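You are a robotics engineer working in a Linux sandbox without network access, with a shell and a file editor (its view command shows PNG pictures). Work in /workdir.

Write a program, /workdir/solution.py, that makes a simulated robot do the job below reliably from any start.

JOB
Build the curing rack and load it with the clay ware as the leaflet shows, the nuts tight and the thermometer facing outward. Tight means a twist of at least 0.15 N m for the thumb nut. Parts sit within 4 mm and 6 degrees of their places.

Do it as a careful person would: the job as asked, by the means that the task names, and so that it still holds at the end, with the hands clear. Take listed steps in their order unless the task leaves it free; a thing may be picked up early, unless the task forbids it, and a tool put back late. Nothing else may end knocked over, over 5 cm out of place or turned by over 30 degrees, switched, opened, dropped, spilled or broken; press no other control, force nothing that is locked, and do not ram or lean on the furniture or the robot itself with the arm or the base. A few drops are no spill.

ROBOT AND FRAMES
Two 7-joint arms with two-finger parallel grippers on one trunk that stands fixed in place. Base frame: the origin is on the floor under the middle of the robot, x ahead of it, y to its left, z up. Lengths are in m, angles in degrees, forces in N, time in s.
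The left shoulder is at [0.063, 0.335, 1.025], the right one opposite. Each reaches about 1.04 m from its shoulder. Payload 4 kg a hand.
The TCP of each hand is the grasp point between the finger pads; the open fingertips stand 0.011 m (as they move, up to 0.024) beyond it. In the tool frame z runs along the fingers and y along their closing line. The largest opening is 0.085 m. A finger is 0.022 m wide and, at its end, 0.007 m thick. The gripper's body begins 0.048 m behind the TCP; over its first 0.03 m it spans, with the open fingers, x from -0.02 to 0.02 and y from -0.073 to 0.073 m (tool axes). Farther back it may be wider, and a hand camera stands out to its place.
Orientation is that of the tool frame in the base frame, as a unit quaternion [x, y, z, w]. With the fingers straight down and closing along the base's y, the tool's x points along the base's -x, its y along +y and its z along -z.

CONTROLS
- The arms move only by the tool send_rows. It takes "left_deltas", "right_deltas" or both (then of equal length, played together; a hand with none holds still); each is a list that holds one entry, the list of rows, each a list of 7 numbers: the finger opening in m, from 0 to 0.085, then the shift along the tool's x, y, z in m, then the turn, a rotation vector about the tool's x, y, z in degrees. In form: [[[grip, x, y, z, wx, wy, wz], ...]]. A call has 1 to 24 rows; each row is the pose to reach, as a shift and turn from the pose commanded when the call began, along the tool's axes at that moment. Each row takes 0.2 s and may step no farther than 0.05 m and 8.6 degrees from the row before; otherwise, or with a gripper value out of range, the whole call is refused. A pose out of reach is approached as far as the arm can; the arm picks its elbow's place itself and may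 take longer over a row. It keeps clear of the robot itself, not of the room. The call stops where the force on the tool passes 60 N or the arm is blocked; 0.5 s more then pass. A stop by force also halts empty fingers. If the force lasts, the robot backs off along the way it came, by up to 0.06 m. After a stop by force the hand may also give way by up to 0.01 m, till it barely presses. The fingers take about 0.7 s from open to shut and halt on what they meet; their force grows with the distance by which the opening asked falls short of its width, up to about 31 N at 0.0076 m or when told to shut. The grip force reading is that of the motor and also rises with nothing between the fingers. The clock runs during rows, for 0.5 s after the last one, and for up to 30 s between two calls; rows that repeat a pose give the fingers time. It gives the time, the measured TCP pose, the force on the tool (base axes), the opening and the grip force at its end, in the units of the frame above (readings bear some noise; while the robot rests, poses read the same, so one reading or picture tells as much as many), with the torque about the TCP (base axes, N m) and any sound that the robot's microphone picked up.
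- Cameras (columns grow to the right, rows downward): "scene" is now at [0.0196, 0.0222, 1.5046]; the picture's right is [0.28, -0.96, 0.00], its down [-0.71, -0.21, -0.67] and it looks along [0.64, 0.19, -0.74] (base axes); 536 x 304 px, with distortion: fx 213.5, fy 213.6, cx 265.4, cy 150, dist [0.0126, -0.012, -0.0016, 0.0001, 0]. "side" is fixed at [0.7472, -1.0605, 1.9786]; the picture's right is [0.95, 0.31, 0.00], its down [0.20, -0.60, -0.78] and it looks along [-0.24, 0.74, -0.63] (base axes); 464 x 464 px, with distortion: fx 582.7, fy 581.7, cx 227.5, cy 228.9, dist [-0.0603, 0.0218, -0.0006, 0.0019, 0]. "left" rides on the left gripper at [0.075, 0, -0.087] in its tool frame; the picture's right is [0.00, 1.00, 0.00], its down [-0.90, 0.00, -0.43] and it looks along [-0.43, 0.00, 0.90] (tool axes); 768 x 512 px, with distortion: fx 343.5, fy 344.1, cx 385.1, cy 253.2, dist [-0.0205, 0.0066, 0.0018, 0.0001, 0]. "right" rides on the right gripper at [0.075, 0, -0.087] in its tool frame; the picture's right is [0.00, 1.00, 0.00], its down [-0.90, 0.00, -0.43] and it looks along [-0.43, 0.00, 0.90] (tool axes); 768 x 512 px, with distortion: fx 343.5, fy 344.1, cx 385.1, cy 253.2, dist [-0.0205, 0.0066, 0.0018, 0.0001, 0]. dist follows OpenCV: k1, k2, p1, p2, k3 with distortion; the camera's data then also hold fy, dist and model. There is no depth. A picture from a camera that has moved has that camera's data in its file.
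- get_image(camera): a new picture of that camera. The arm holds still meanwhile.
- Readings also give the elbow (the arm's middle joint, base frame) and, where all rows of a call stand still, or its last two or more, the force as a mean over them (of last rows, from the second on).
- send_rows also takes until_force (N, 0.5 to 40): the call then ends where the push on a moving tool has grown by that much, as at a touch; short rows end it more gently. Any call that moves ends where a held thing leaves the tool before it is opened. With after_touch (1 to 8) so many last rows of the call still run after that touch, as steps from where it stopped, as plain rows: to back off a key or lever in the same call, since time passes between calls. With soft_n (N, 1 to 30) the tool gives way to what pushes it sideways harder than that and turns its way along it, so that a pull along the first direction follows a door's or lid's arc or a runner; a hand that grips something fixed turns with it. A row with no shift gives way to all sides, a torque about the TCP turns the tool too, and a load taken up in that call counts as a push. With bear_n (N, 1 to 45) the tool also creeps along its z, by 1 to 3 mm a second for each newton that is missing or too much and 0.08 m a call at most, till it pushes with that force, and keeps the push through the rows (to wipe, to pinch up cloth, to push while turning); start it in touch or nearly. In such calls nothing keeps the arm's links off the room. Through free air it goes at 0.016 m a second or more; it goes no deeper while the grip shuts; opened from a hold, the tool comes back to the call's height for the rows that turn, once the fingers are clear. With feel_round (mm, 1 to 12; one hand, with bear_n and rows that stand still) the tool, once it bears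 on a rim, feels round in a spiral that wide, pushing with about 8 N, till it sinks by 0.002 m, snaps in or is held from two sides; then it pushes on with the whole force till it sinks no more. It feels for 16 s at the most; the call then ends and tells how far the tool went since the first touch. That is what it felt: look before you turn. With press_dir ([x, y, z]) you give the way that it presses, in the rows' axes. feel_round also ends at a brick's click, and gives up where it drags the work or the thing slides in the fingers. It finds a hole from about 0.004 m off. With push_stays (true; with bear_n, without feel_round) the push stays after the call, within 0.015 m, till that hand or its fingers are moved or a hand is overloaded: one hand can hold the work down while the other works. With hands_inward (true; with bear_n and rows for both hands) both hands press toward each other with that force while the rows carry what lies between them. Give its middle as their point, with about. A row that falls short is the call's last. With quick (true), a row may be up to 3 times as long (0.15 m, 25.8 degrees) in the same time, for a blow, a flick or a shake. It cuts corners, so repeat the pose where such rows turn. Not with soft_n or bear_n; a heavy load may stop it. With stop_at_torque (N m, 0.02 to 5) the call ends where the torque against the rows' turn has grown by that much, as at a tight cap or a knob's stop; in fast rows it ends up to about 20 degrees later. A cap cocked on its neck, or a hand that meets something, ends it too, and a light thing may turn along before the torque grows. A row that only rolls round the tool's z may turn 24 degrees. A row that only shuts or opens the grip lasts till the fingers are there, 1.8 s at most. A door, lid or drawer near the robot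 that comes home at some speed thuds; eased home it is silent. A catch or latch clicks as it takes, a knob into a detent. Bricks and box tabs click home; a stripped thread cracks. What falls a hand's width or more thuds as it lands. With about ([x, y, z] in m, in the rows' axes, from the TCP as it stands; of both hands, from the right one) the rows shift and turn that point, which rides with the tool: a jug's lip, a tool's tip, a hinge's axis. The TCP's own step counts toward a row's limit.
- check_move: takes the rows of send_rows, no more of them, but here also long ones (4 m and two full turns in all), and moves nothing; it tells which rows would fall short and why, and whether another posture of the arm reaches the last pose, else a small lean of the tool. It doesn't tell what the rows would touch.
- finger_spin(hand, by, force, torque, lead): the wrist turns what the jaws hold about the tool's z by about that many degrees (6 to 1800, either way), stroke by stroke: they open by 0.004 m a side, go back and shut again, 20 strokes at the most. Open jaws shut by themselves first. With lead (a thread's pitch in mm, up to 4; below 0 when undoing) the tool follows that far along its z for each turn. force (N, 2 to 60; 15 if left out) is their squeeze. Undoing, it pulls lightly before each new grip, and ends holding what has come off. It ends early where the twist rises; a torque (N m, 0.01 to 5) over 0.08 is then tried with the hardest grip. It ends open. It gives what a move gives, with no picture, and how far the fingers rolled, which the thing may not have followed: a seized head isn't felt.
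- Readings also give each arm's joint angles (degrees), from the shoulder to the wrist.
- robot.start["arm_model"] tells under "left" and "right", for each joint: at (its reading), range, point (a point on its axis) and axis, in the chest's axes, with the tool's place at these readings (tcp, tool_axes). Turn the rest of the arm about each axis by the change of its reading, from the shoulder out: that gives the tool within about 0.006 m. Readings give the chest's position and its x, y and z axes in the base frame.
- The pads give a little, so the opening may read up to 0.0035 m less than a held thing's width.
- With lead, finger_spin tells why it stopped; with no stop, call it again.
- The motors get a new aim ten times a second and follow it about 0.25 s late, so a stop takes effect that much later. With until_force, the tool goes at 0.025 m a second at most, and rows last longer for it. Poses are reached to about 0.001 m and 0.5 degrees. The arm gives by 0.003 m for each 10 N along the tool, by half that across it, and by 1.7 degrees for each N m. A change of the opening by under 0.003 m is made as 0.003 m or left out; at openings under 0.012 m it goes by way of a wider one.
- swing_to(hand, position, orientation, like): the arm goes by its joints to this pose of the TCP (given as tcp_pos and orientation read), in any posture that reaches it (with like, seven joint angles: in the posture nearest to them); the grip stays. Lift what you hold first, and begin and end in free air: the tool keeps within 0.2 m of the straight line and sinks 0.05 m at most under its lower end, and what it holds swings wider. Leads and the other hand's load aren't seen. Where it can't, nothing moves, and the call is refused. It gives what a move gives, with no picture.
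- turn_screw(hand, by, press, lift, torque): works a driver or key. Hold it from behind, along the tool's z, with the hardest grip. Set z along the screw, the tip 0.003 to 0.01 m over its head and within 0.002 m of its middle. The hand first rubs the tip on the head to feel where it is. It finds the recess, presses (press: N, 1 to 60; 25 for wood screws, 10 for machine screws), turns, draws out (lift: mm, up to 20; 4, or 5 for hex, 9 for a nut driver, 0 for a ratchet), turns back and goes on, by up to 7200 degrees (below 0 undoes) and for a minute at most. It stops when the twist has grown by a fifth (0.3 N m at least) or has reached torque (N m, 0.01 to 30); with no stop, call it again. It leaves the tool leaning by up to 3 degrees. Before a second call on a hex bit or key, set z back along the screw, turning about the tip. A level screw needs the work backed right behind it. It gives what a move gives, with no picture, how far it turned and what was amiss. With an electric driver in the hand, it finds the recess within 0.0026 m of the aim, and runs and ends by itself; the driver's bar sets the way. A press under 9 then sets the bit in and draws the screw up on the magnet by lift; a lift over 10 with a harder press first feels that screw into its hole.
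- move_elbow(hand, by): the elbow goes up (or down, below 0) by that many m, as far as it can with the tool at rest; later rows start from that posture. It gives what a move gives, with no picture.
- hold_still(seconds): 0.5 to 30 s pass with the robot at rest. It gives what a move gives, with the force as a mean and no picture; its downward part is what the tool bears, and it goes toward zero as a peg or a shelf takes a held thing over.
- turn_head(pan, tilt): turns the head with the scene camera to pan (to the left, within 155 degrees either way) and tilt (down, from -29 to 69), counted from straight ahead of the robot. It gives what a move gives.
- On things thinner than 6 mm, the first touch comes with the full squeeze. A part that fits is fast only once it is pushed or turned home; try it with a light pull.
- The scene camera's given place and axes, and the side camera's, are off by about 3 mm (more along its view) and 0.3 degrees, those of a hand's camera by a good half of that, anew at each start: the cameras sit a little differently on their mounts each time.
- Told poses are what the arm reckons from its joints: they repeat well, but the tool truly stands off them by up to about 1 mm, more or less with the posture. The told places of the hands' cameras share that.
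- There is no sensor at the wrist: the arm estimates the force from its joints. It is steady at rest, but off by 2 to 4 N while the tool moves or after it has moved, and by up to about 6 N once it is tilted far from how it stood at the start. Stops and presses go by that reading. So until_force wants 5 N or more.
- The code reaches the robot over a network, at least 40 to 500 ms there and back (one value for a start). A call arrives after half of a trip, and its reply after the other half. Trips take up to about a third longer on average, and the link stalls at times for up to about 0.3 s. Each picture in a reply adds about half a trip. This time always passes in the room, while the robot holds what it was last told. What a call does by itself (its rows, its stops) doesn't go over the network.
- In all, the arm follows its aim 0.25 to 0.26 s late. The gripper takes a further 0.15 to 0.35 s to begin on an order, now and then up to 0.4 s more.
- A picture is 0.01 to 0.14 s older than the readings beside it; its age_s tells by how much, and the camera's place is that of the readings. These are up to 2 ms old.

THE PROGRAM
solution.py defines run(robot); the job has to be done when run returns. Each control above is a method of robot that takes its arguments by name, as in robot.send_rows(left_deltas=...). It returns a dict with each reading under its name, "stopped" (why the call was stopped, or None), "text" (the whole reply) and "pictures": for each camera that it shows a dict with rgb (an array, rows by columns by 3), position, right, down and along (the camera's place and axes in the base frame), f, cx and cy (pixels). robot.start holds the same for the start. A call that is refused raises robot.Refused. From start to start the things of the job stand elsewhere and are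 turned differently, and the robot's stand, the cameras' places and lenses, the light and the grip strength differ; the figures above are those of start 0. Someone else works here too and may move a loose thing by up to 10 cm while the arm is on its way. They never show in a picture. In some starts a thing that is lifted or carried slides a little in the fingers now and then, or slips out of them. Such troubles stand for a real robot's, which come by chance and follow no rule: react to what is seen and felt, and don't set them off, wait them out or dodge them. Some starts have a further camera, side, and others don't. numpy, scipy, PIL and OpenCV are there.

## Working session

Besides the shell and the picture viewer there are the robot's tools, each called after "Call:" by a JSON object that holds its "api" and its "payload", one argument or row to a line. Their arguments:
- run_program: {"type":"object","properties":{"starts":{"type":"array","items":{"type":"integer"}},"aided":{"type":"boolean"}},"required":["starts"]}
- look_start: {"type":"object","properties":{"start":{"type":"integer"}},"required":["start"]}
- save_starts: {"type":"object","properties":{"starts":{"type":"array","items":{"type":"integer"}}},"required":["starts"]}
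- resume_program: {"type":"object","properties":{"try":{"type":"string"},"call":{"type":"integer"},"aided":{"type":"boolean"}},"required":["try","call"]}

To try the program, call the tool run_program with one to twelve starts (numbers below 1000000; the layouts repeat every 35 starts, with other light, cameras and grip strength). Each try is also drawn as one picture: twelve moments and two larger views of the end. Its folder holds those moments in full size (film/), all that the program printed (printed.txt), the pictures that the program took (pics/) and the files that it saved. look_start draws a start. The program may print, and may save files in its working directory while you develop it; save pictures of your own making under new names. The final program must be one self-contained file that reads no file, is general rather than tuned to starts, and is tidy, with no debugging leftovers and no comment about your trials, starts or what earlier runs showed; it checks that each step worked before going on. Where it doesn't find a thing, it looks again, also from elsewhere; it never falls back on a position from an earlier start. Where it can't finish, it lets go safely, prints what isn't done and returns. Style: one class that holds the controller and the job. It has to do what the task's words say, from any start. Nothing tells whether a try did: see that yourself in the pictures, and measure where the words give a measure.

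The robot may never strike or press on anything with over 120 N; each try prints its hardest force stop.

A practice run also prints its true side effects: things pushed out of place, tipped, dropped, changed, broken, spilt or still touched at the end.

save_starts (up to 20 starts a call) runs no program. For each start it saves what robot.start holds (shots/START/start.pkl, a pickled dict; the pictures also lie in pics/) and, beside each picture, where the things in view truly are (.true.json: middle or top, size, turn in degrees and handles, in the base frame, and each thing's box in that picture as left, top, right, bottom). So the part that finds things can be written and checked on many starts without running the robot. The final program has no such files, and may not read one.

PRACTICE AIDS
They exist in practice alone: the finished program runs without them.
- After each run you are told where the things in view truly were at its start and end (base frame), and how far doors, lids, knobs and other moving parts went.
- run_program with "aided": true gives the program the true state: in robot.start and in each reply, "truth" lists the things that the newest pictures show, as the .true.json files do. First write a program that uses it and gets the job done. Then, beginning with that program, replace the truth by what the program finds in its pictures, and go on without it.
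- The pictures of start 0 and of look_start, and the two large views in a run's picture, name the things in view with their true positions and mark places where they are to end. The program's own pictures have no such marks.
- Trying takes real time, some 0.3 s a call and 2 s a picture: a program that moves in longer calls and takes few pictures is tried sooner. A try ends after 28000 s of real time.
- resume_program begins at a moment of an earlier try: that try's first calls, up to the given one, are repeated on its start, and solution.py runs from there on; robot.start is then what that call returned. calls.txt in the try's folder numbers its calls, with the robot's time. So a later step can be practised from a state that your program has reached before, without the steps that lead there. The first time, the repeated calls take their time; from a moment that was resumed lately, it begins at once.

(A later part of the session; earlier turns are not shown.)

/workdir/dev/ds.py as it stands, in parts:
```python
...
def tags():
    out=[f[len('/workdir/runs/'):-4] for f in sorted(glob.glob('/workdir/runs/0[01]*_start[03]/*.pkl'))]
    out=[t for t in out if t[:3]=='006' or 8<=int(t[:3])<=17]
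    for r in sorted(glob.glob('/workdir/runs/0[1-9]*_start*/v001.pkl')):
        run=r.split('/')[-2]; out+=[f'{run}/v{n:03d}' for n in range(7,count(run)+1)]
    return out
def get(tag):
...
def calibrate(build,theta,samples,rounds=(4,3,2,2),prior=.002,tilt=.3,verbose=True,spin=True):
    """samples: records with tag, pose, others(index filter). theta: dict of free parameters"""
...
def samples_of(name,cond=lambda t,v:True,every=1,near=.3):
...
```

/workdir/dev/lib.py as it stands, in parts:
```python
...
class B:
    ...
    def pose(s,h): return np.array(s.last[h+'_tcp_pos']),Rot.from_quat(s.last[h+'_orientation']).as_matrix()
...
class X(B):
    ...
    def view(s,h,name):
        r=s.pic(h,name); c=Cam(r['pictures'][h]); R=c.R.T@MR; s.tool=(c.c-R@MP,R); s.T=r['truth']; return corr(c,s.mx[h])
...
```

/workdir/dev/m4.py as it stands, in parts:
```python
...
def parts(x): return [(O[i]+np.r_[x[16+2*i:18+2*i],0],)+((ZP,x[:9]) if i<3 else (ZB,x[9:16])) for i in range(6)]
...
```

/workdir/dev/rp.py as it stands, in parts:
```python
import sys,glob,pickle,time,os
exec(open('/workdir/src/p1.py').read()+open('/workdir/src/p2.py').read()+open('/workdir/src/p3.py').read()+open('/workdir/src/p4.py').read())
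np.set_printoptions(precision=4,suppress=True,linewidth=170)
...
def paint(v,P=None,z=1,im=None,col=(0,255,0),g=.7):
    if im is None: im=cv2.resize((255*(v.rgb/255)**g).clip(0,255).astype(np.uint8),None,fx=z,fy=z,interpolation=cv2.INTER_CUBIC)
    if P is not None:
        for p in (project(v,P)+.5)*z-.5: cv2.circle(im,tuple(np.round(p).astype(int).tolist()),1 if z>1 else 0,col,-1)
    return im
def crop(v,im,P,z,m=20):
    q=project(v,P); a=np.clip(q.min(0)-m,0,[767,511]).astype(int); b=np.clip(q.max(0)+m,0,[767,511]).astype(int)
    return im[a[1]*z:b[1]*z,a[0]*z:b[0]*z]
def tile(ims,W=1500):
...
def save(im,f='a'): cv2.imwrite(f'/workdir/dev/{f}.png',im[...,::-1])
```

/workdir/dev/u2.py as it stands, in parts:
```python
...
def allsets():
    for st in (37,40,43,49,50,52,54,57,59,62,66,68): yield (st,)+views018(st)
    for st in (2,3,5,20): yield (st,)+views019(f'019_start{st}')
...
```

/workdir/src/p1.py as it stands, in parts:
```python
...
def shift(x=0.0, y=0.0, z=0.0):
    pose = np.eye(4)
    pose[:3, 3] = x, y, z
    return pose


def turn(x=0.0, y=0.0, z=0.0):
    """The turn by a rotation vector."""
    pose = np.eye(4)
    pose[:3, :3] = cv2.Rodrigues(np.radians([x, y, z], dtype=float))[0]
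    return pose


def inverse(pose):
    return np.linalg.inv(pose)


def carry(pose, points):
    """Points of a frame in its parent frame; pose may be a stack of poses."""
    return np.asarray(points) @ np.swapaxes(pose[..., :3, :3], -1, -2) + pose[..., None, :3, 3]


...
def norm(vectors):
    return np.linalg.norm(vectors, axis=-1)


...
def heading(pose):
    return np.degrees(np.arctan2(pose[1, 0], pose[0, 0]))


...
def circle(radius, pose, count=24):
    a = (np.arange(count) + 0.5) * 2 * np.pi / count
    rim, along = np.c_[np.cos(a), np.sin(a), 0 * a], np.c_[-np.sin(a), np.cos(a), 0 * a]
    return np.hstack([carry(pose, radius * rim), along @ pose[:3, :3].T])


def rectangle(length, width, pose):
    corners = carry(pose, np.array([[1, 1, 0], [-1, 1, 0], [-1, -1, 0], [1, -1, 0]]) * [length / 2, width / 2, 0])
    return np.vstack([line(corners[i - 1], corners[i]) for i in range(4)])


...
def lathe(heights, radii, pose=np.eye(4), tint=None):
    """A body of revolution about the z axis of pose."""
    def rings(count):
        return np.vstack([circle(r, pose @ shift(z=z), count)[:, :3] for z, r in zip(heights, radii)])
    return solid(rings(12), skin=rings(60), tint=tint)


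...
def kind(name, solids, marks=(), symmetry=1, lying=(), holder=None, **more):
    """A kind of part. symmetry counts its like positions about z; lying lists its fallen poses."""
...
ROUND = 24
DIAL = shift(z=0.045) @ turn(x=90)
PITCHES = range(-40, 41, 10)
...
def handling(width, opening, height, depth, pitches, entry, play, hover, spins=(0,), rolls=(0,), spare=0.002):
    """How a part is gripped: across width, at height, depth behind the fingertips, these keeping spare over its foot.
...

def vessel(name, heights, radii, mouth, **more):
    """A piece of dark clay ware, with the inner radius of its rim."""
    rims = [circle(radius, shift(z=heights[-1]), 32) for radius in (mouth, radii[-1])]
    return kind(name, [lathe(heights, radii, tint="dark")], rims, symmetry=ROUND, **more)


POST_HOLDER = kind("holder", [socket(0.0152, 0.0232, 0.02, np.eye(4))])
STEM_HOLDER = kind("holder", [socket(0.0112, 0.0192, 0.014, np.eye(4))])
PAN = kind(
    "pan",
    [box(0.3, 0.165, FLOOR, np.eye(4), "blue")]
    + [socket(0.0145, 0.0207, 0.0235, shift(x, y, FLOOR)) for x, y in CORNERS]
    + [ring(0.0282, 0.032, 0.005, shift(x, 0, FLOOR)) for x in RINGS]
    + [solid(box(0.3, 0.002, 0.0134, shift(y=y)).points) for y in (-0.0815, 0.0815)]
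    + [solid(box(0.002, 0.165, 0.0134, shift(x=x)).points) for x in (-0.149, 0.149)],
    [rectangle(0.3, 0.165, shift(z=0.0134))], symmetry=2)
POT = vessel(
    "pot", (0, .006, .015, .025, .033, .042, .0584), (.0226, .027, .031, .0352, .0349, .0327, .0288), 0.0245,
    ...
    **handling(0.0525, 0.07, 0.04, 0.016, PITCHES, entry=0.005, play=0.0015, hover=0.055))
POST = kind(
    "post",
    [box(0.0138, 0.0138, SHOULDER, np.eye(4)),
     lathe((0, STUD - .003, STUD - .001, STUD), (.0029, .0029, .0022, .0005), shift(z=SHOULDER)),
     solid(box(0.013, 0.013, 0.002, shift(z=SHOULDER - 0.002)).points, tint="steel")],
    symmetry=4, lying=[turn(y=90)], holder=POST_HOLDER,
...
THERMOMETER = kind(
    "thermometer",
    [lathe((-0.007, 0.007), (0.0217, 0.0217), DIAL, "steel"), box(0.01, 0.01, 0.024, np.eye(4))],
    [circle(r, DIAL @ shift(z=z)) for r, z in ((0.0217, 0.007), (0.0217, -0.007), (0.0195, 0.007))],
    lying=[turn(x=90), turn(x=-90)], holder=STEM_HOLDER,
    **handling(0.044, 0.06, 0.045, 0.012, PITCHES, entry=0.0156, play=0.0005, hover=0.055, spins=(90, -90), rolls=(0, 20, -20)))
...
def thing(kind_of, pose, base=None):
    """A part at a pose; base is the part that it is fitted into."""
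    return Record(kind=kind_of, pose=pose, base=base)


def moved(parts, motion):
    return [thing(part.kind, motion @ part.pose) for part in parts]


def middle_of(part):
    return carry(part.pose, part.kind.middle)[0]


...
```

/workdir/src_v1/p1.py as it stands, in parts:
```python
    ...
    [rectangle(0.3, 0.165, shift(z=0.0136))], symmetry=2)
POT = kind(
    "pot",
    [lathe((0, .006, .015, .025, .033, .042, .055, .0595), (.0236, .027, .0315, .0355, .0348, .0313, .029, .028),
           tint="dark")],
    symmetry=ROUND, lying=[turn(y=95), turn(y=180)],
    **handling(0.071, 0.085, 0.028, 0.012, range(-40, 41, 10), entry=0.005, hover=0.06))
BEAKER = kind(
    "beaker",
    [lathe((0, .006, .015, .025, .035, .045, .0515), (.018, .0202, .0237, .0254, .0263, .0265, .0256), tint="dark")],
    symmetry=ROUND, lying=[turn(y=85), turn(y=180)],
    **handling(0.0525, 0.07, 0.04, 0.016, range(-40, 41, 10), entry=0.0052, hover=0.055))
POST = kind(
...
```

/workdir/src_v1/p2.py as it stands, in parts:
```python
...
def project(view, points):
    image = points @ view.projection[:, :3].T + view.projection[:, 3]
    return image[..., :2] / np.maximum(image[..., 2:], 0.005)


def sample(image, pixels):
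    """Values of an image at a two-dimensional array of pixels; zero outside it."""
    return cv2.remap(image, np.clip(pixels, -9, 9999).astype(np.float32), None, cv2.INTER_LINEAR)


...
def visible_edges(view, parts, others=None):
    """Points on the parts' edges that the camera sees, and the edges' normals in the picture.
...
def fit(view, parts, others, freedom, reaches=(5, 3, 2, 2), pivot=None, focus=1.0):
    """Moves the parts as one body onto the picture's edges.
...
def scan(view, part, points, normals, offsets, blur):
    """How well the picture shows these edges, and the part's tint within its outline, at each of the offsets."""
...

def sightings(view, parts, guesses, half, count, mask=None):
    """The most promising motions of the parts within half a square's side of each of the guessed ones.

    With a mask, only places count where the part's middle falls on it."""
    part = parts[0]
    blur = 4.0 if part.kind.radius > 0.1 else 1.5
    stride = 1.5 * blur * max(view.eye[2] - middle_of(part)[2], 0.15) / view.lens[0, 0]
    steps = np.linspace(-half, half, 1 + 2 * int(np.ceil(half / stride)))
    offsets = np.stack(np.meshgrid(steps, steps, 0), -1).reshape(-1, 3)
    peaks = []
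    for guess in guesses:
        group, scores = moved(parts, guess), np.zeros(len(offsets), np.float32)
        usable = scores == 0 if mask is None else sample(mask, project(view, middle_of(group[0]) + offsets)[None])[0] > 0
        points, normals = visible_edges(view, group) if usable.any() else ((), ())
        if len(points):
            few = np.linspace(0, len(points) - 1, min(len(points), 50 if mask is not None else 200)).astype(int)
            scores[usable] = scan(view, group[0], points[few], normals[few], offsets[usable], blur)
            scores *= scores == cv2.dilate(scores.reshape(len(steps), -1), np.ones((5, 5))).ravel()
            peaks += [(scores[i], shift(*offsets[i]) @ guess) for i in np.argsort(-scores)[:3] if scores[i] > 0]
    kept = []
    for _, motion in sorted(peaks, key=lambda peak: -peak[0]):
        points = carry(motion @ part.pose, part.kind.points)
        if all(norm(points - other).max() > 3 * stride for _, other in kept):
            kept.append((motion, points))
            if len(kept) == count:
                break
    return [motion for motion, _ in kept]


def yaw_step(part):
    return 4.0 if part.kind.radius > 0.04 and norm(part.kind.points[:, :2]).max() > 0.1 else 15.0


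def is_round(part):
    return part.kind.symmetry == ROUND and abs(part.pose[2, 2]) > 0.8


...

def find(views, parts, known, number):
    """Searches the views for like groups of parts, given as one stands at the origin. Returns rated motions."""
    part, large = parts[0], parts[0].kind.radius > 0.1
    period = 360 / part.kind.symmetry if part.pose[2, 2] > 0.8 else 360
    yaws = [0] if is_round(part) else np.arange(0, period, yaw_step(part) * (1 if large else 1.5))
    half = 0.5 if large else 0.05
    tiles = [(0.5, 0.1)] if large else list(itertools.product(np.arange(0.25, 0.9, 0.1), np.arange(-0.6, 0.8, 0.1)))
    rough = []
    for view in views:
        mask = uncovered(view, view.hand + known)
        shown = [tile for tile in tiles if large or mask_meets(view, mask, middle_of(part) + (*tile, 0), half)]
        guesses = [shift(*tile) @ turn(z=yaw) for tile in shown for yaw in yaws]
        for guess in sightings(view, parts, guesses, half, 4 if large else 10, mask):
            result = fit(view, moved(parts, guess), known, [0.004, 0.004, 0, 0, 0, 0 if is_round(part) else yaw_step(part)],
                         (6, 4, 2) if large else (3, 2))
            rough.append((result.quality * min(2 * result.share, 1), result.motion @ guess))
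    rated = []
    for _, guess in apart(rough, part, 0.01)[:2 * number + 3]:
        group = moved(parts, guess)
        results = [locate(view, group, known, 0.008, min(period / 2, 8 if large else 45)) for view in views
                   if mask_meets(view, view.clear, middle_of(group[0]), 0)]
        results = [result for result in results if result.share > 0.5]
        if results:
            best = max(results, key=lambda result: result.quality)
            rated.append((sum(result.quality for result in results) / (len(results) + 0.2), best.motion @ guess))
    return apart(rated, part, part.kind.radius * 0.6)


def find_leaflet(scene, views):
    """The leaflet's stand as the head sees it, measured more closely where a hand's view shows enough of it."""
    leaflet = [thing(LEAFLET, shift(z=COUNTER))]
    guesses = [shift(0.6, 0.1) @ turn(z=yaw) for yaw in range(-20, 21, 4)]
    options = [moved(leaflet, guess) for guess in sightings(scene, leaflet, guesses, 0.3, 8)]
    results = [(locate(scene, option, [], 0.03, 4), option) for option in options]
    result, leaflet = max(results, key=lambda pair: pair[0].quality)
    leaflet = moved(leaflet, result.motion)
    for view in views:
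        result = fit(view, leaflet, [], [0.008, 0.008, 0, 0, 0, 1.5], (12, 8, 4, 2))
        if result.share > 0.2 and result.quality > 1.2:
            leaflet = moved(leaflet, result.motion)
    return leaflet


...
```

View /workdir/dev/a.png

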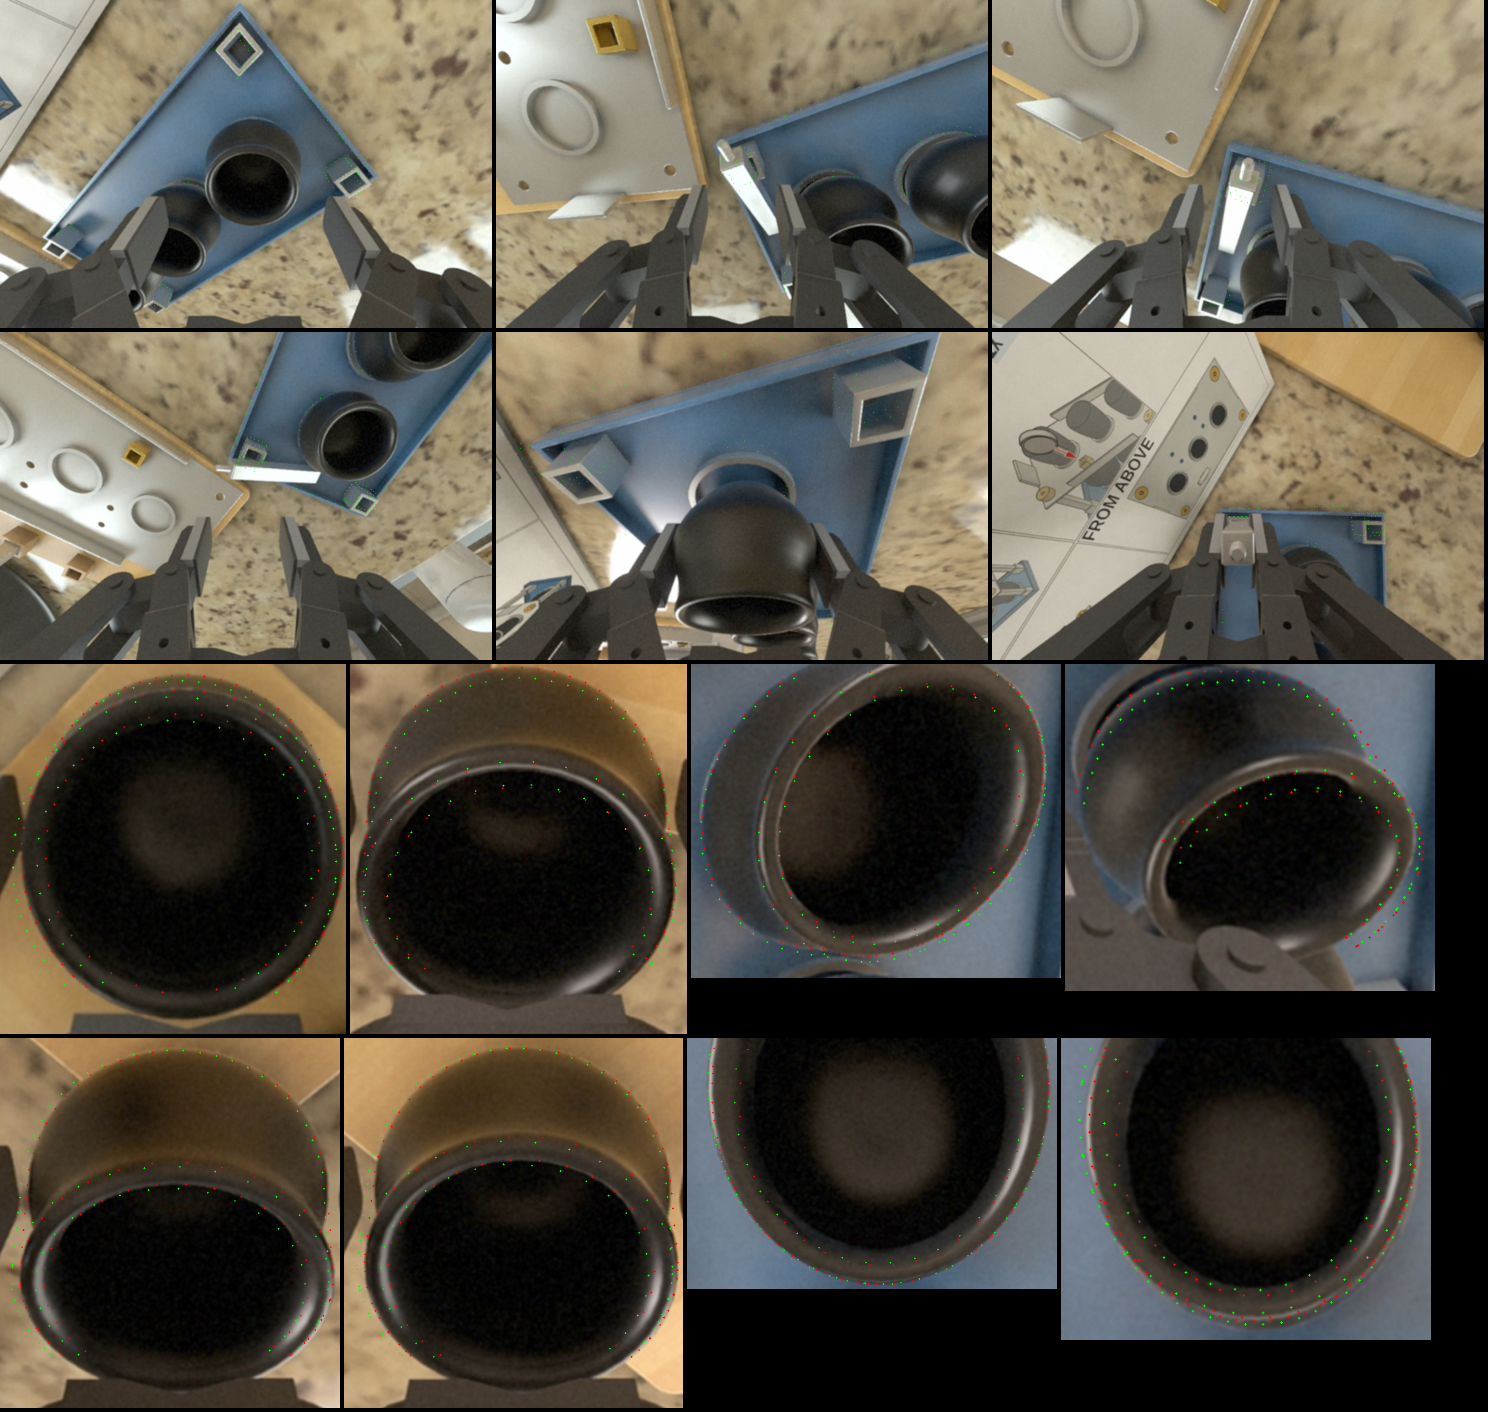

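```bash
cd /workdir && python3 - <<'EOF'
s=open('src/p1.py').read()
a=s.index('def vessel('); b=s.index('POST_HOLDER = ')
s=s[:a]+s[b:]
a=s.index('POT = vessel'); b=s.index('POST = kind')
s=s[:a]+'''POT = kind(
    "pot",
    [lathe((0, .006, .015, .025, .033, .0575, .0605), (.0228, .0267, .0311, .0352, .0348, .0289, .0266), tint="dark")],
    symmetry=ROUND, lying=[turn(y=95), turn(y=180)],
    **handling(0.071, 0.085, 0.028, 0.012, PITCHES, entry=0.005, play=0.0015, hover=0.06))
BEAKER = kind(
    "beaker",
    [lathe((0, .006, .015, .025, .035, .045, .0515), (.0176, .0202, .0234, .0254, .0263, .0266, .0257), tint="dark")],
    symmetry=ROUND, lying=[turn(y=85), turn(y=180)],
    **handling(0.0525, 0.07, 0.04, 0.016, PITCHES, entry=0.005, play=0.0015, hover=0.055))
'''+s[b:]
s=s.replace("[rectangle(0.3, 0.165, shift(z=0.0134))], symmetry=2)","[rectangle(0.3 - wall, 0.165 - wall, shift(z=0.0134)) for wall in (0, 0.006)], symmetry=2)")
open('src/p1.py','w').write(s)
s=open('src/p2.py').read()
a=s.index('def sightings('); b=s.index('def yaw_step')
s=s[:a]+'''def sightings(view, parts, guesses, half, count, blur, mask=None):
    """The most promising motions of the parts within half a square's side of each of the guessed ones.

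    With a mask, only places count where the part's middle falls on it."""
    part = parts[0]
    stride = 1.5 * blur * max(view.eye[2] - carry(guesses[0], middle_of(part))[0, 2], 0.08) / view.lens[0, 0]
    steps = np.linspace(-half, half, 1 + 2 * int(np.ceil(half / stride)))
    offsets = np.stack(np.meshgrid(steps, steps, 0), -1).reshape(-1, 3)
    peaks = []
    for guess in guesses:
        group, scores = moved(parts, guess), np.zeros(len(offsets), np.float32)
        usable = scores == 0 if mask is None else sample(mask, project(view, middle_of(group[0]) + offsets)[None])[0] > 0
        points, normals = visible_edges(view, group) if usable.any() else ((), ())
        if len(points):
            few = np.linspace(0, len(points) - 1, min(len(points), 50 if mask is not None else 400)).astype(int)
            scores[usable] = scan(view, group[0], points[few], normals[few], offsets[usable], blur)
            scores *= scores == cv2.dilate(scores.reshape(len(steps), -1), np.ones((5, 5))).ravel()
            peaks += [(scores[i], shift(*offsets[i]) @ guess) for i in np.argsort(-scores)[:3] if scores[i] > 0]
    kept = []
    for _, motion in sorted(peaks, key=lambda peak: -peak[0]):
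        points = carry(motion @ part.pose, part.kind.points)
        if all(norm(points - other).max() > 3 * stride for _, other in kept):
            kept.append((motion, points))
            if len(kept) == count:
                break
    return [motion for motion, _ in kept]


'''+s[b:]
a=s.index('def yaw_step('); b=s.index('def find(')
s=s[:a]+'''def is_large(part):
    return part.kind.radius > 0.1


def yaw_step(part):
    """How finely the part's turn about the upright has to be searched; zero where it can't be seen."""
    if part.kind.symmetry == ROUND and abs(part.pose[2, 2]) > 0.8:
        return 0.0
    return 4.0 if is_large(part) else 15.0


def locate(view, parts, others, half=0.01, sweep=0.0):
    """Finds parts that lie within half of their poses and are turned about the upright by no more than sweep."""
    def search(start, half, step, count, blur, reaches):
        pivot = shift(*carry(start, middle_of(parts[0]))[0])
        guesses = [pivot @ turn(z=i * step) @ inverse(pivot) @ start for i in range(-count, count + 1)]
        results = []
        for guess in [start] + sightings(view, parts, guesses, half, 3, blur):
            results.append(fit(view, moved(parts, guess), others, [0.004, 0.004, 0.0007, 0, 0, yaw_step(parts[0])], reaches))
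            results[-1].motion = results[-1].motion @ guess
        return max(results, key=lambda result: result.quality)

    step = yaw_step(parts[0])
    count = int(sweep / step) if step else 0
    if not is_large(parts[0]):
        return search(np.eye(4), half, step, count, 1.5, (4, 3, 2))
    rough = search(np.eye(4), half, step, count, 4.0, (6, 4, 3, 2))
    return search(rough.motion, 0.006, 1.0, 3, 1.5, (3, 2, 2))


'''+s[b:]
s=s.replace('''    part, large = parts[0], parts[0].kind.radius > 0.1
    period = 360 / part.kind.symmetry if part.pose[2, 2] > 0.8 else 360
    yaws = [0] if is_round(part) else np.arange(0, period, yaw_step(part) * (1 if large else 1.5))''','''    part, large = parts[0], is_large(parts[0])
    period = 360 / part.kind.symmetry if part.pose[2, 2] > 0.8 else 360
    yaws = np.arange(0, period, yaw_step(part) * (1 if large else 1.5)) if yaw_step(part) else [0]''')
s=s.replace("half, 4 if large else 10, mask):","half, 4 if large else 10, 4.0 if large else 1.5, mask):")
s=s.replace("[0.004, 0.004, 0, 0, 0, 0 if is_round(part) else yaw_step(part)],\n                         (6, 4, 2) if large else (3, 2))","[0.004, 0.004, 0, 0, 0, yaw_step(part)],\n                         (6, 4, 2) if large else (3, 2))")
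s=s.replace("sightings(scene, leaflet, guesses, 0.3, 8)","sightings(scene, leaflet, guesses, 0.3, 8, 4.0)")
open('src/p2.py','w').write(s)
EOF
cd dev; export OMP_NUM_THREADS=1 OPENBLAS_NUM_THREADS=1; time python3 u4.py; cat > k1.py <<'EOF'
from ds import *
def build(wall,t):
    return kind("pan",PAN.solids,[rectangle(.3,.165, shift(z=wall)),rectangle(.3-2*t,.165-2*t, shift(z=wall))], symmetry=2)
S=samples_of('pan',every=2,near=.33); print(len(S))
calibrate(build,dict(wall=.0134,t=.003),S,(4,3,3,2,2,2))
EOF
python3 k1.py
```

```text
pan2 29
 mean [ 0.75 -0.37 -0.12 -0.09  1.84  1.84] 
 sd [1.29 2.09 0.22 0.13 0.19 0.19] 
 min [ -2.1  -11.02  -0.42  -0.3    1.27   1.26] 
 max [6.84 0.48 0.47 0.11 2.1  2.1 ]
pot 44
 mean [-0.01  0.3   0.29  1.98  0.07  0.35  0.47  2.22  0.08] 
 sd [0.7  0.79 0.48 0.2  0.77 0.83 1.03 1.74 0.12] 
 min [-1.06 -1.05 -0.91  1.41 -0.97 -1.11 -2.78  0.21 -0.12] 
 max [1.4  2.17 1.36 2.34 1.56 2.35 3.06 7.79 0.54]
pan20 60
 mean [-0.93  0.97 -0.72  0.08  1.81  1.8 ] 
 sd [1.46 2.73 0.49 0.83 0.24 0.24] 
 min [-4.86 -7.37 -1.56 -2.84  1.24  1.22] 
 max [3.59 7.55 0.95 3.79 2.17 2.17]
beaker 2
 mean [-0.41  0.02 -0.41  2.06 -0.97  0.38 -0.04  1.12  0.24] 
 sd [0.44 0.84 0.15 0.2  0.03 1.46 0.76 0.3  0.23] 
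 min [-0.85 -0.81 -0.56  1.85 -1.   -1.08 -0.81  0.83  0.01] 
 max [ 0.04  0.86 -0.26  2.26 -0.94  1.84  0.72  1.42  0.46]
pan3 22
 mean [0.62 2.06 0.2  0.46 1.87 1.87] 
 sd [0.48 1.44 0.71 0.16 0.15 0.15] 
 min [-0.67  1.11 -1.9   0.28  1.5   1.5 ] 
 max [1.31 6.68 1.03 0.79 2.09 2.09]
pan5 19
 mean [-1.39 -0.5  -0.96 -0.06  1.74  1.74] 
 sd [0.69 1.41 0.25 0.67 0.19 0.19] 
 min [-3.6  -1.74 -1.48 -2.29  1.44  1.44] 
 max [ 0.26  4.29 -0.56  0.59  2.13  2.13]
63
4 63 match 0.297 wall=13.39 t=2.94
3 63 match 0.531 wall=13.47 t=2.98
3 63 match 0.618 wall=13.54 t=3.01
2 63 match 0.666 wall=13.57 t=3.03
2 63 match 0.692 wall=13.59 t=3.03
2 63 match 0.703 wall=13.61 t=3.03
sd wall=0.03 t=0.01
pose mean [ 0.1914  0.3098 -0.1935] sd [0.7448 0.6954 0.8911]
real	0m32.108s
user	0m29.876s
sys	0m0.979s
```

```bash
cd /workdir/dev; export OMP_NUM_THREADS=1 OPENBLAS_NUM_THREADS=1; cat > u5.py <<'EOF'
from ds import *
ims=[]
for tag in tags():
    if tag[:3]!='019' or int(tag[-3:])%2: continue
    v,T=get(tag)
    for t in T:
        if t.t['tilt'] or norm(middle_of(t)-v.eye)>.3: continue
        O=[o for o in T if o is not t]
        if t.kind is PAN:
            p=thing(PAN,shift(.004,-.003)@t.pose)
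            r=locate(v,[p],O,.012,4)
            if r.share<.15: continue
            q=r.motion@p.pose
            r0=fit(v,[t],O,[.002,.002,.001,0,0,.5],(4,3,2,2)); e=inverse(r0.motion@t.pose)@q
            if norm(e[:2,3])>.0015:
                print(tag,(e[:3,3]*1000).round(1),round(heading(e),1),'q %.2f s %.2f'%(r.quality,r.share),'true q %.2f'%r0.quality,(inverse(t.pose)@r0.motion@t.pose)[:2,3].round(4))
                if len(ims)<4 and len(sys.argv)>1:
                    im=paint(v,visible_edges(v,[thing(PAN,q)],O)[0],1); paint(v,visible_edges(v,moved([t],r0.motion),O)[0],1,im,(255,0,0)); ims.append(im)
if ims: save(tile(ims,1550))
EOF
python3 u5.py
```

```text
019_start2/v048 [-3.   0.1  0.3] -0.1 q 1.62 s 0.21 true q 1.95 [ 0.0003 -0.0008]
019_start2/v050 [-0.   2.9  0.4] -0.0 q 1.59 s 0.26 true q 1.80 [ 0.0003 -0.0008]
019_start2/v070 [-12.3  -3.2   0.6] -0.1 q 1.27 s 0.26 true q 1.52 [-0.0001 -0.0003]
019_start20/v042 [-1.1  1.  -1.4] 0.3 q 1.54 s 0.40 true q 0.90 [-0.0002 -0.0008]
019_start20/v050 [-2.9  0.  -0.1] -0.0 q 1.67 s 0.19 true q 1.35 [0.002  0.0002]
019_start20/v058 [ 4.  -7.5  0.1] 3.4 q 1.24 s 0.24 true q 1.80 [ 0.0002 -0.0003]
019_start20/v060 [7.7 0.3 0.3] 0.0 q 1.26 s 0.26 true q 1.80 [-0.0002 -0.0003]
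019_start20/v062 [ 3.9 -7.7 -0.2] 3.3 q 1.37 s 0.24 true q 1.79 [-0.      0.0003]
019_start20/v066 [2.8 0.1 1.1] 0.1 q 1.57 s 0.20 true q 1.83 [-0.0009  0.0004]
019_start20/v068 [-3.3  0.   0.6] 0.1 q 1.70 s 0.25 true q 1.93 [-0.0009 -0.0004]
019_start20/v082 [-3.  0. -0.] 0.0 q 1.93 s 0.22 true q 2.03 [-0.001 -0.   ]
019_start20/v088 [ 0.  -3.4  0.1] 0.1 q 1.94 s 0.19 true q 2.02 [-0.0004  0.0006]
019_start20/v090 [-3.2  0.1  0.1] 0.0 q 1.93 s 0.22 true q 2.03 [-0.0001  0.0003]
019_start20/v092 [ 2.8 -5.4 -0.3] -2.7 q 1.44 s 0.21 true q 1.75 [-0.0001 -0.0003]
019_start20/v094 [-3.1 -0.  -0.1] -0.0 q 1.66 s 0.25 true q 1.87 [-0.0007  0.0001]
019_start20/v098 [-7.6  0.2  1.2] 0.0 q 1.63 s 0.21 true q 1.99 [-0.0006  0.0003]
019_start20/v106 [-7.2  0.   1.4] 0.0 q 1.71 s 0.22 true q 1.85 [-0.0004  0.0003]
019_start20/v110 [-6.9  0.1  0.8] -0.0 q 1.59 s 0.23 true q 1.86 [-0.0001  0.0001]
019_start20/v112 [-3.3 -0.   0.4] 0.0 q 1.80 s 0.24 true q 1.89 [-0.0003  0.0002]
019_start20/v114 [-3.3  0.1  1.1] 0.0 q 1.76 s 0.25 true q 1.88 [-0.0003  0.0004]
019_start20/v118 [5.5 0.2 0.6] -0.0 q 1.52 s 0.23 true q 1.93 [-0.0009  0.0002]
019_start20/v124 [-5.3  0.1  1.3] 0.0 q 1.68 s 0.22 true q 1.94 [-0.001   0.0004]
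019_start20/v126 [-3.4  0.1  1.6] 0.1 q 1.82 s 0.22 true q 1.90 [-0.0008  0.0001]
019_start20/v128 [-3.4  0.1  1.1] 0.0 q 1.80 s 0.23 true q 1.93 [-0.0005  0.0001]
019_start20/v130 [-3.5  0.1  0.9] 0.0 q 1.75 s 0.23 true q 1.96 [-0.0009 -0.0001]
019_start20/v134 [-3.3  0.1  0.1] 0.1 q 1.57 s 0.27 true q 1.86 [-0.0007 -0.0005]
019_start3/v008 [-1.  -2.3 -0.3] 0.9 q 1.71 s 0.21 true q 1.35 [-0.0006  0.0018]
019_start3/v010 [-1.2 -2.4 -0.2] 1.0 q 1.72 s 0.25 true q 1.33 [-0.0004  0.0017]
019_start3/v012 [-1.4  2.3 -0. ] 1.0 q 1.91 s 0.34 true q 1.33 [-0.0002 -0.0011]
019_start3/v014 [-2.8  0.1 -0.2] -0.0 q 1.96 s 0.34 true q 1.50 [0.0011 0.001 ]
019_start3/v016 [-2.1  0.  -0.1] 0.0 q 1.91 s 0.32 true q 1.42 [0.0006 0.0009]
019_start3/v020 [-1.5  2.5  0. ] 1.1 q 1.89 s 0.32 true q 1.29 [-0.0001 -0.0013]
019_start3/v036 [-2.4 -0.5  0.2] 0.5 q 1.50 s 0.37 true q 0.86 [0.0001 0.0007]
019_start3/v044 [-5.7 -0.   0.1] 0.0 q 1.77 s 0.22 true q 1.98 [-0.001   0.0006]
019_start3/v046 [-5.4 -0.   0.3] 0.0 q 1.72 s 0.22 true q 1.96 [-0.0009  0.0007]
019_start5/v038 [ 1.2  1.  -1.8] 0.1 q 1.62 s 0.32 true q 1.01 [-0.0003 -0.0003]
019_start5/v056 [ 1.6  1.1 -1.4] -0.1 q 1.64 s 0.16 true q 1.17 [-0.0006 -0.0005]
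019_start5/v064 [-1.6 -3.7 -0.1] -1.5 q 1.56 s 0.33 true q 1.78 [0.0013 0.0016]
019_start5/v082 [ 2.9 -4.8 -2.8] -2.2 q 1.46 s 0.23 true q 1.51 [0.0011 0.0008]
```

```bash
cd /workdir && python3 - <<'EOF'
s=open('src/p2.py').read()
s=s.replace('''def sightings(view, parts, guesses, half, count, blur, mask=None):
    """The most promising motions of the parts within half a square's side of each of the guessed ones.

    With a mask, only places count where the part's middle falls on it."""''','''def sightings(view, parts, guesses, half, count, blur, others=None, mask=None):
    """The most promising motions of the parts within half a square's side of each of the guessed ones.

    What the others hide is left out. With a mask, only places count where the part's middle falls on it."""''')
s=s.replace("points, normals = visible_edges(view, group) if usable.any() else ((), ())","points, normals = visible_edges(view, group, others) if usable.any() else ((), ())")
s=s.replace("4.0 if large else 1.5, mask):","4.0 if large else 1.5, mask=mask):")
s=s.replace('''        pivot = shift(*carry(start, middle_of(parts[0]))[0])
''','''        seen = visible_edges(view, moved(parts, start), others)[0]
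        pivot = shift(*np.vstack([seen, carry(start, middle_of(parts[0]))]).mean(0))
''')
s=s.replace("sightings(view, parts, guesses, half, 3, blur):","sightings(view, parts, guesses, half, 4, blur, others):")
s=s.replace("[0.004, 0.004, 0.0007, 0, 0, yaw_step(parts[0])], reaches))","[0.004, 0.004, 0.0007, 0, 0, step], reaches, pivot))")
s=s.replace("rough = search(np.eye(4), half, step, count, 4.0, (6, 4, 3, 2))\n    return search(rough.motion, 0.006, 1.0, 3, 1.5, (3, 2, 2))","rough = search(np.eye(4), half, step, count, 4.0, (6, 4, 3, 2))\n    return search(rough.motion, 0.008, 1.5, 2, 1.5, (3, 2, 2))")
open('src/p2.py','w').write(s)
EOF
cd dev; export OMP_NUM_THREADS=1 OPENBLAS_NUM_THREADS=1; time python3 u5.py
```

```text
019_start2/v070 [-3.1 -0.1  0.4] 0.0 q 1.33 s 0.28 true q 1.52 [-0.0001 -0.0003]
019_start20/v042 [-1.1  1.  -1.4] 0.3 q 1.54 s 0.40 true q 0.90 [-0.0002 -0.0008]
019_start20/v050 [-2.9  0.  -0.1] -0.0 q 1.67 s 0.19 true q 1.35 [0.002  0.0002]
019_start20/v082 [-3.1  0.   0.1] 0.0 q 1.93 s 0.22 true q 2.03 [-0.001 -0.   ]
019_start20/v112 [-3.3 -0.   0.5] 0.0 q 1.81 s 0.24 true q 1.89 [-0.0003  0.0002]
019_start20/v126 [-3.3 -0.   1.1] 0.1 q 1.76 s 0.22 true q 1.90 [-0.0008  0.0001]
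019_start3/v008 [-1.  -2.3 -0.3] 0.9 q 1.71 s 0.21 true q 1.35 [-0.0006  0.0018]
019_start3/v010 [-1.2 -2.4 -0.2] 1.0 q 1.72 s 0.25 true q 1.33 [-0.0004  0.0017]
019_start3/v012 [-1.4  2.3 -0. ] 1.0 q 1.92 s 0.34 true q 1.33 [-0.0002 -0.0011]
019_start3/v014 [-2.8 -0.  -0. ] -0.0 q 1.94 s 0.34 true q 1.50 [0.0011 0.001 ]
019_start3/v016 [-2.1  0.1 -0.1] 0.0 q 1.91 s 0.32 true q 1.42 [0.0006 0.0009]
019_start3/v020 [-1.5  2.5  0. ] 1.1 q 1.89 s 0.32 true q 1.29 [-0.0001 -0.0013]
019_start3/v036 [-2.4 -0.5  0.2] 0.5 q 1.50 s 0.37 true q 0.86 [0.0001 0.0007]
019_start3/v050 [-1.5  0.3  1. ] 1.3 q 1.96 s 0.23 true q 1.46 [-0.0006  0.0001]
019_start5/v038 [ 1.2  1.  -1.8] 0.1 q 1.62 s 0.32 true q 1.01 [-0.0003 -0.0003]
019_start5/v056 [ 1.6  1.1 -1.4] -0.1 q 1.64 s 0.16 true q 1.17 [-0.0006 -0.0005]
real	0m37.995s
user	0m36.319s
sys	0m0.570s
```

```bash
cd /workdir && sed -i 's/return search(rough.motion, 0.008, 1.5, 2, 1.5, (3, 2, 2))/return search(rough.motion, 0.007, 1.0, 3, 1.0, (3, 2, 2))/' src/p2.py; cd dev; export OMP_NUM_THREADS=1 OPENBLAS_NUM_THREADS=1; time python3 u5.py | awk '$(NF-2)+0>0 || 1' | python3 -c "
import sys,re
for l in sys.stdin:
    m=re.search(r' q ([\d.]+) s .*true q ([\d.]+)',l)
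    if m and float(m[1])<float(m[2])+.1: print(l,end='')
"; cat > u6.py <<'EOF'
from ds import *
ims=[]
for tag in ['019_start2/v036','019_start2/v046','019_start3/v046','019_start20/v066','019_start5/v070','009_start3/rack','011_start3/nover','013_start3/nover']:
    v,T=get(tag)
    t=min([t for t in T if t.kind is POST],key=lambda t:norm(middle_of(t)-v.eye)); O=[o for o in T if o is not t]
    r=fit(v,[t],O,[.001,.001,.001,0,0,2],(4,3,2,2))
    print(tag,t.t['centre'],t.t['tilt'],r.quality,r.share,r.motion[:3,3])
    im=paint(v,visible_edges(v,moved([t],r.motion),O)[0],3)
    c=crop(v,im,carry(t.pose,t.kind.points),3,25); s=min(1,480/max(c.shape)); ims.append(cv2.resize(c,None,fx=s,fy=s,interpolation=cv2.INTER_AREA))
save(tile(ims))
EOF
python3 u6.py
```

```text
019_start2/v070 [-12.2  -3.2   0.6] -0.1 q 1.27 s 0.26 true q 1.52 [-0.0001 -0.0003]
019_start2/v036 [0.582, 0.1, 0.973] 0 1.6330085576966753 0.8269230769230769 [-0.0001  0.0001  0.0003]
019_start2/v046 [0.573, 0.364, 0.973] 0 1.4249042230983113 0.8269230769230769 [ 0.0019 -0.0026  0.0001]
019_start3/v046 [0.534, -0.096, 1.0] 1 1.8543196784125433 0.84375 [0.0017 0.0058 0.0012]
019_start20/v066 [0.668, -0.082, 0.973] 0 1.4966079201584384 0.873015873015873 [-0.0009 -0.0069  0.    ]
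019_start5/v070 [0.612, 0.175, 0.973] 0 1.4558815724814116 0.8481012658227848 [-0.0025  0.0053  0.0004]
009_start3/rack [0.535, 0.173, 0.973] 0 1.190985231786161 0.578125 [ 0.0002 -0.0005 -0.0001]
011_start3/nover [0.405, -0.092, 0.973] 0 1.3099278708299003 0.2222222222222222 [ 0.0002 -0.0024 -0.    ]
013_start3/nover [0.405, -0.092, 0.973] 0 1.1097477436065675 0.18181818181818182 [ 0. -0. -0.]
real	0m41.021s
user	0m38.522s
sys	0m0.824s
```

View /workdir/dev/a.png

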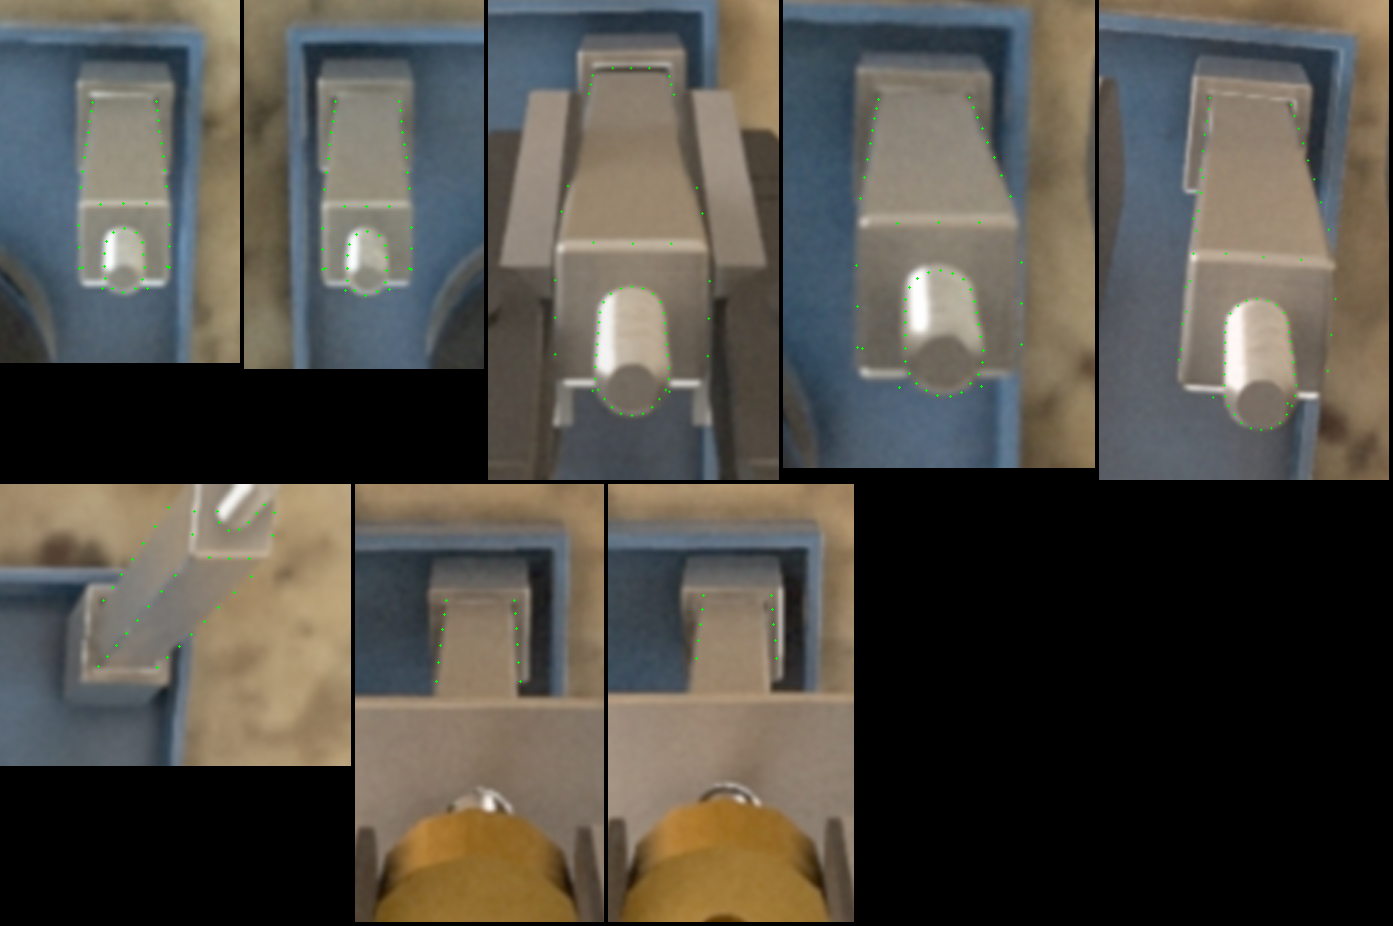

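```bash
cd /workdir/dev; export OMP_NUM_THREADS=1 OPENBLAS_NUM_THREADS=1; cat > u7.py <<'EOF'
from u2 import *
ims=[]
def hub(view,part):
    dial=part.pose@DIAL
    eye=carry(inverse(dial),view.eye)[0]
    face=dial@shift(z=.007*np.sign(eye[2]))
    g=lambda r:sample(view.rgb,project(view,circle(r,face)[:,:3])[None])[0].mean(1)
    return min(g(r).min() for r in (0.0005,.0015,.0025))/np.median(g(.007)),np.degrees(np.arcsin(eye[2]/norm(eye))),norm(eye)
for st,V,T in allsets():
    t=[t for t in T if t.kind is THERMOMETER][0]; out=[]
    for v in V:
        r=locate(v,[t],[o for o in T if o is not t],.006,0)
        if r.share<.5: continue
        p=thing(t.kind,r.motion@t.pose); out.append(np.r_[hub(v,p),r.quality].round(2))
        c=crop(v,paint(v,None,4),carry(t.pose,t.kind.points),4,4); ims.append(c)
    print(st,*out)
save(tile(ims))
EOF
python3 u7.py
```

```text
37 [ 0.79 25.79  0.35  1.83]
40 [ 0.58 24.84  0.35  1.87]
43 [ 0.8  25.6   0.36  1.6 ]
49 [ 0.86 20.59  0.38  1.56]
50 [ 0.63 21.93  0.39  1.59]
52 [ 0.81 25.73  0.35  1.75]
54 [ 0.4  29.28  0.38  1.53]
57 [ 0.8  25.53  0.41  1.57]
59 [ 0.53 26.16  0.35  1.7 ]
62 [ 0.66 24.98  0.35  1.67]
66 [ 0.49 31.51  0.38  1.73]
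68 [ 0.83 22.65  0.34  1.78]
2 [ 0.86 19.48  0.39  1.76]
3 [ 0.82 18.98  0.4   1.81]
5 [ 0.88 19.75  0.38  1.75]
20 [ 0.85 22.41  0.43  1.72]
```

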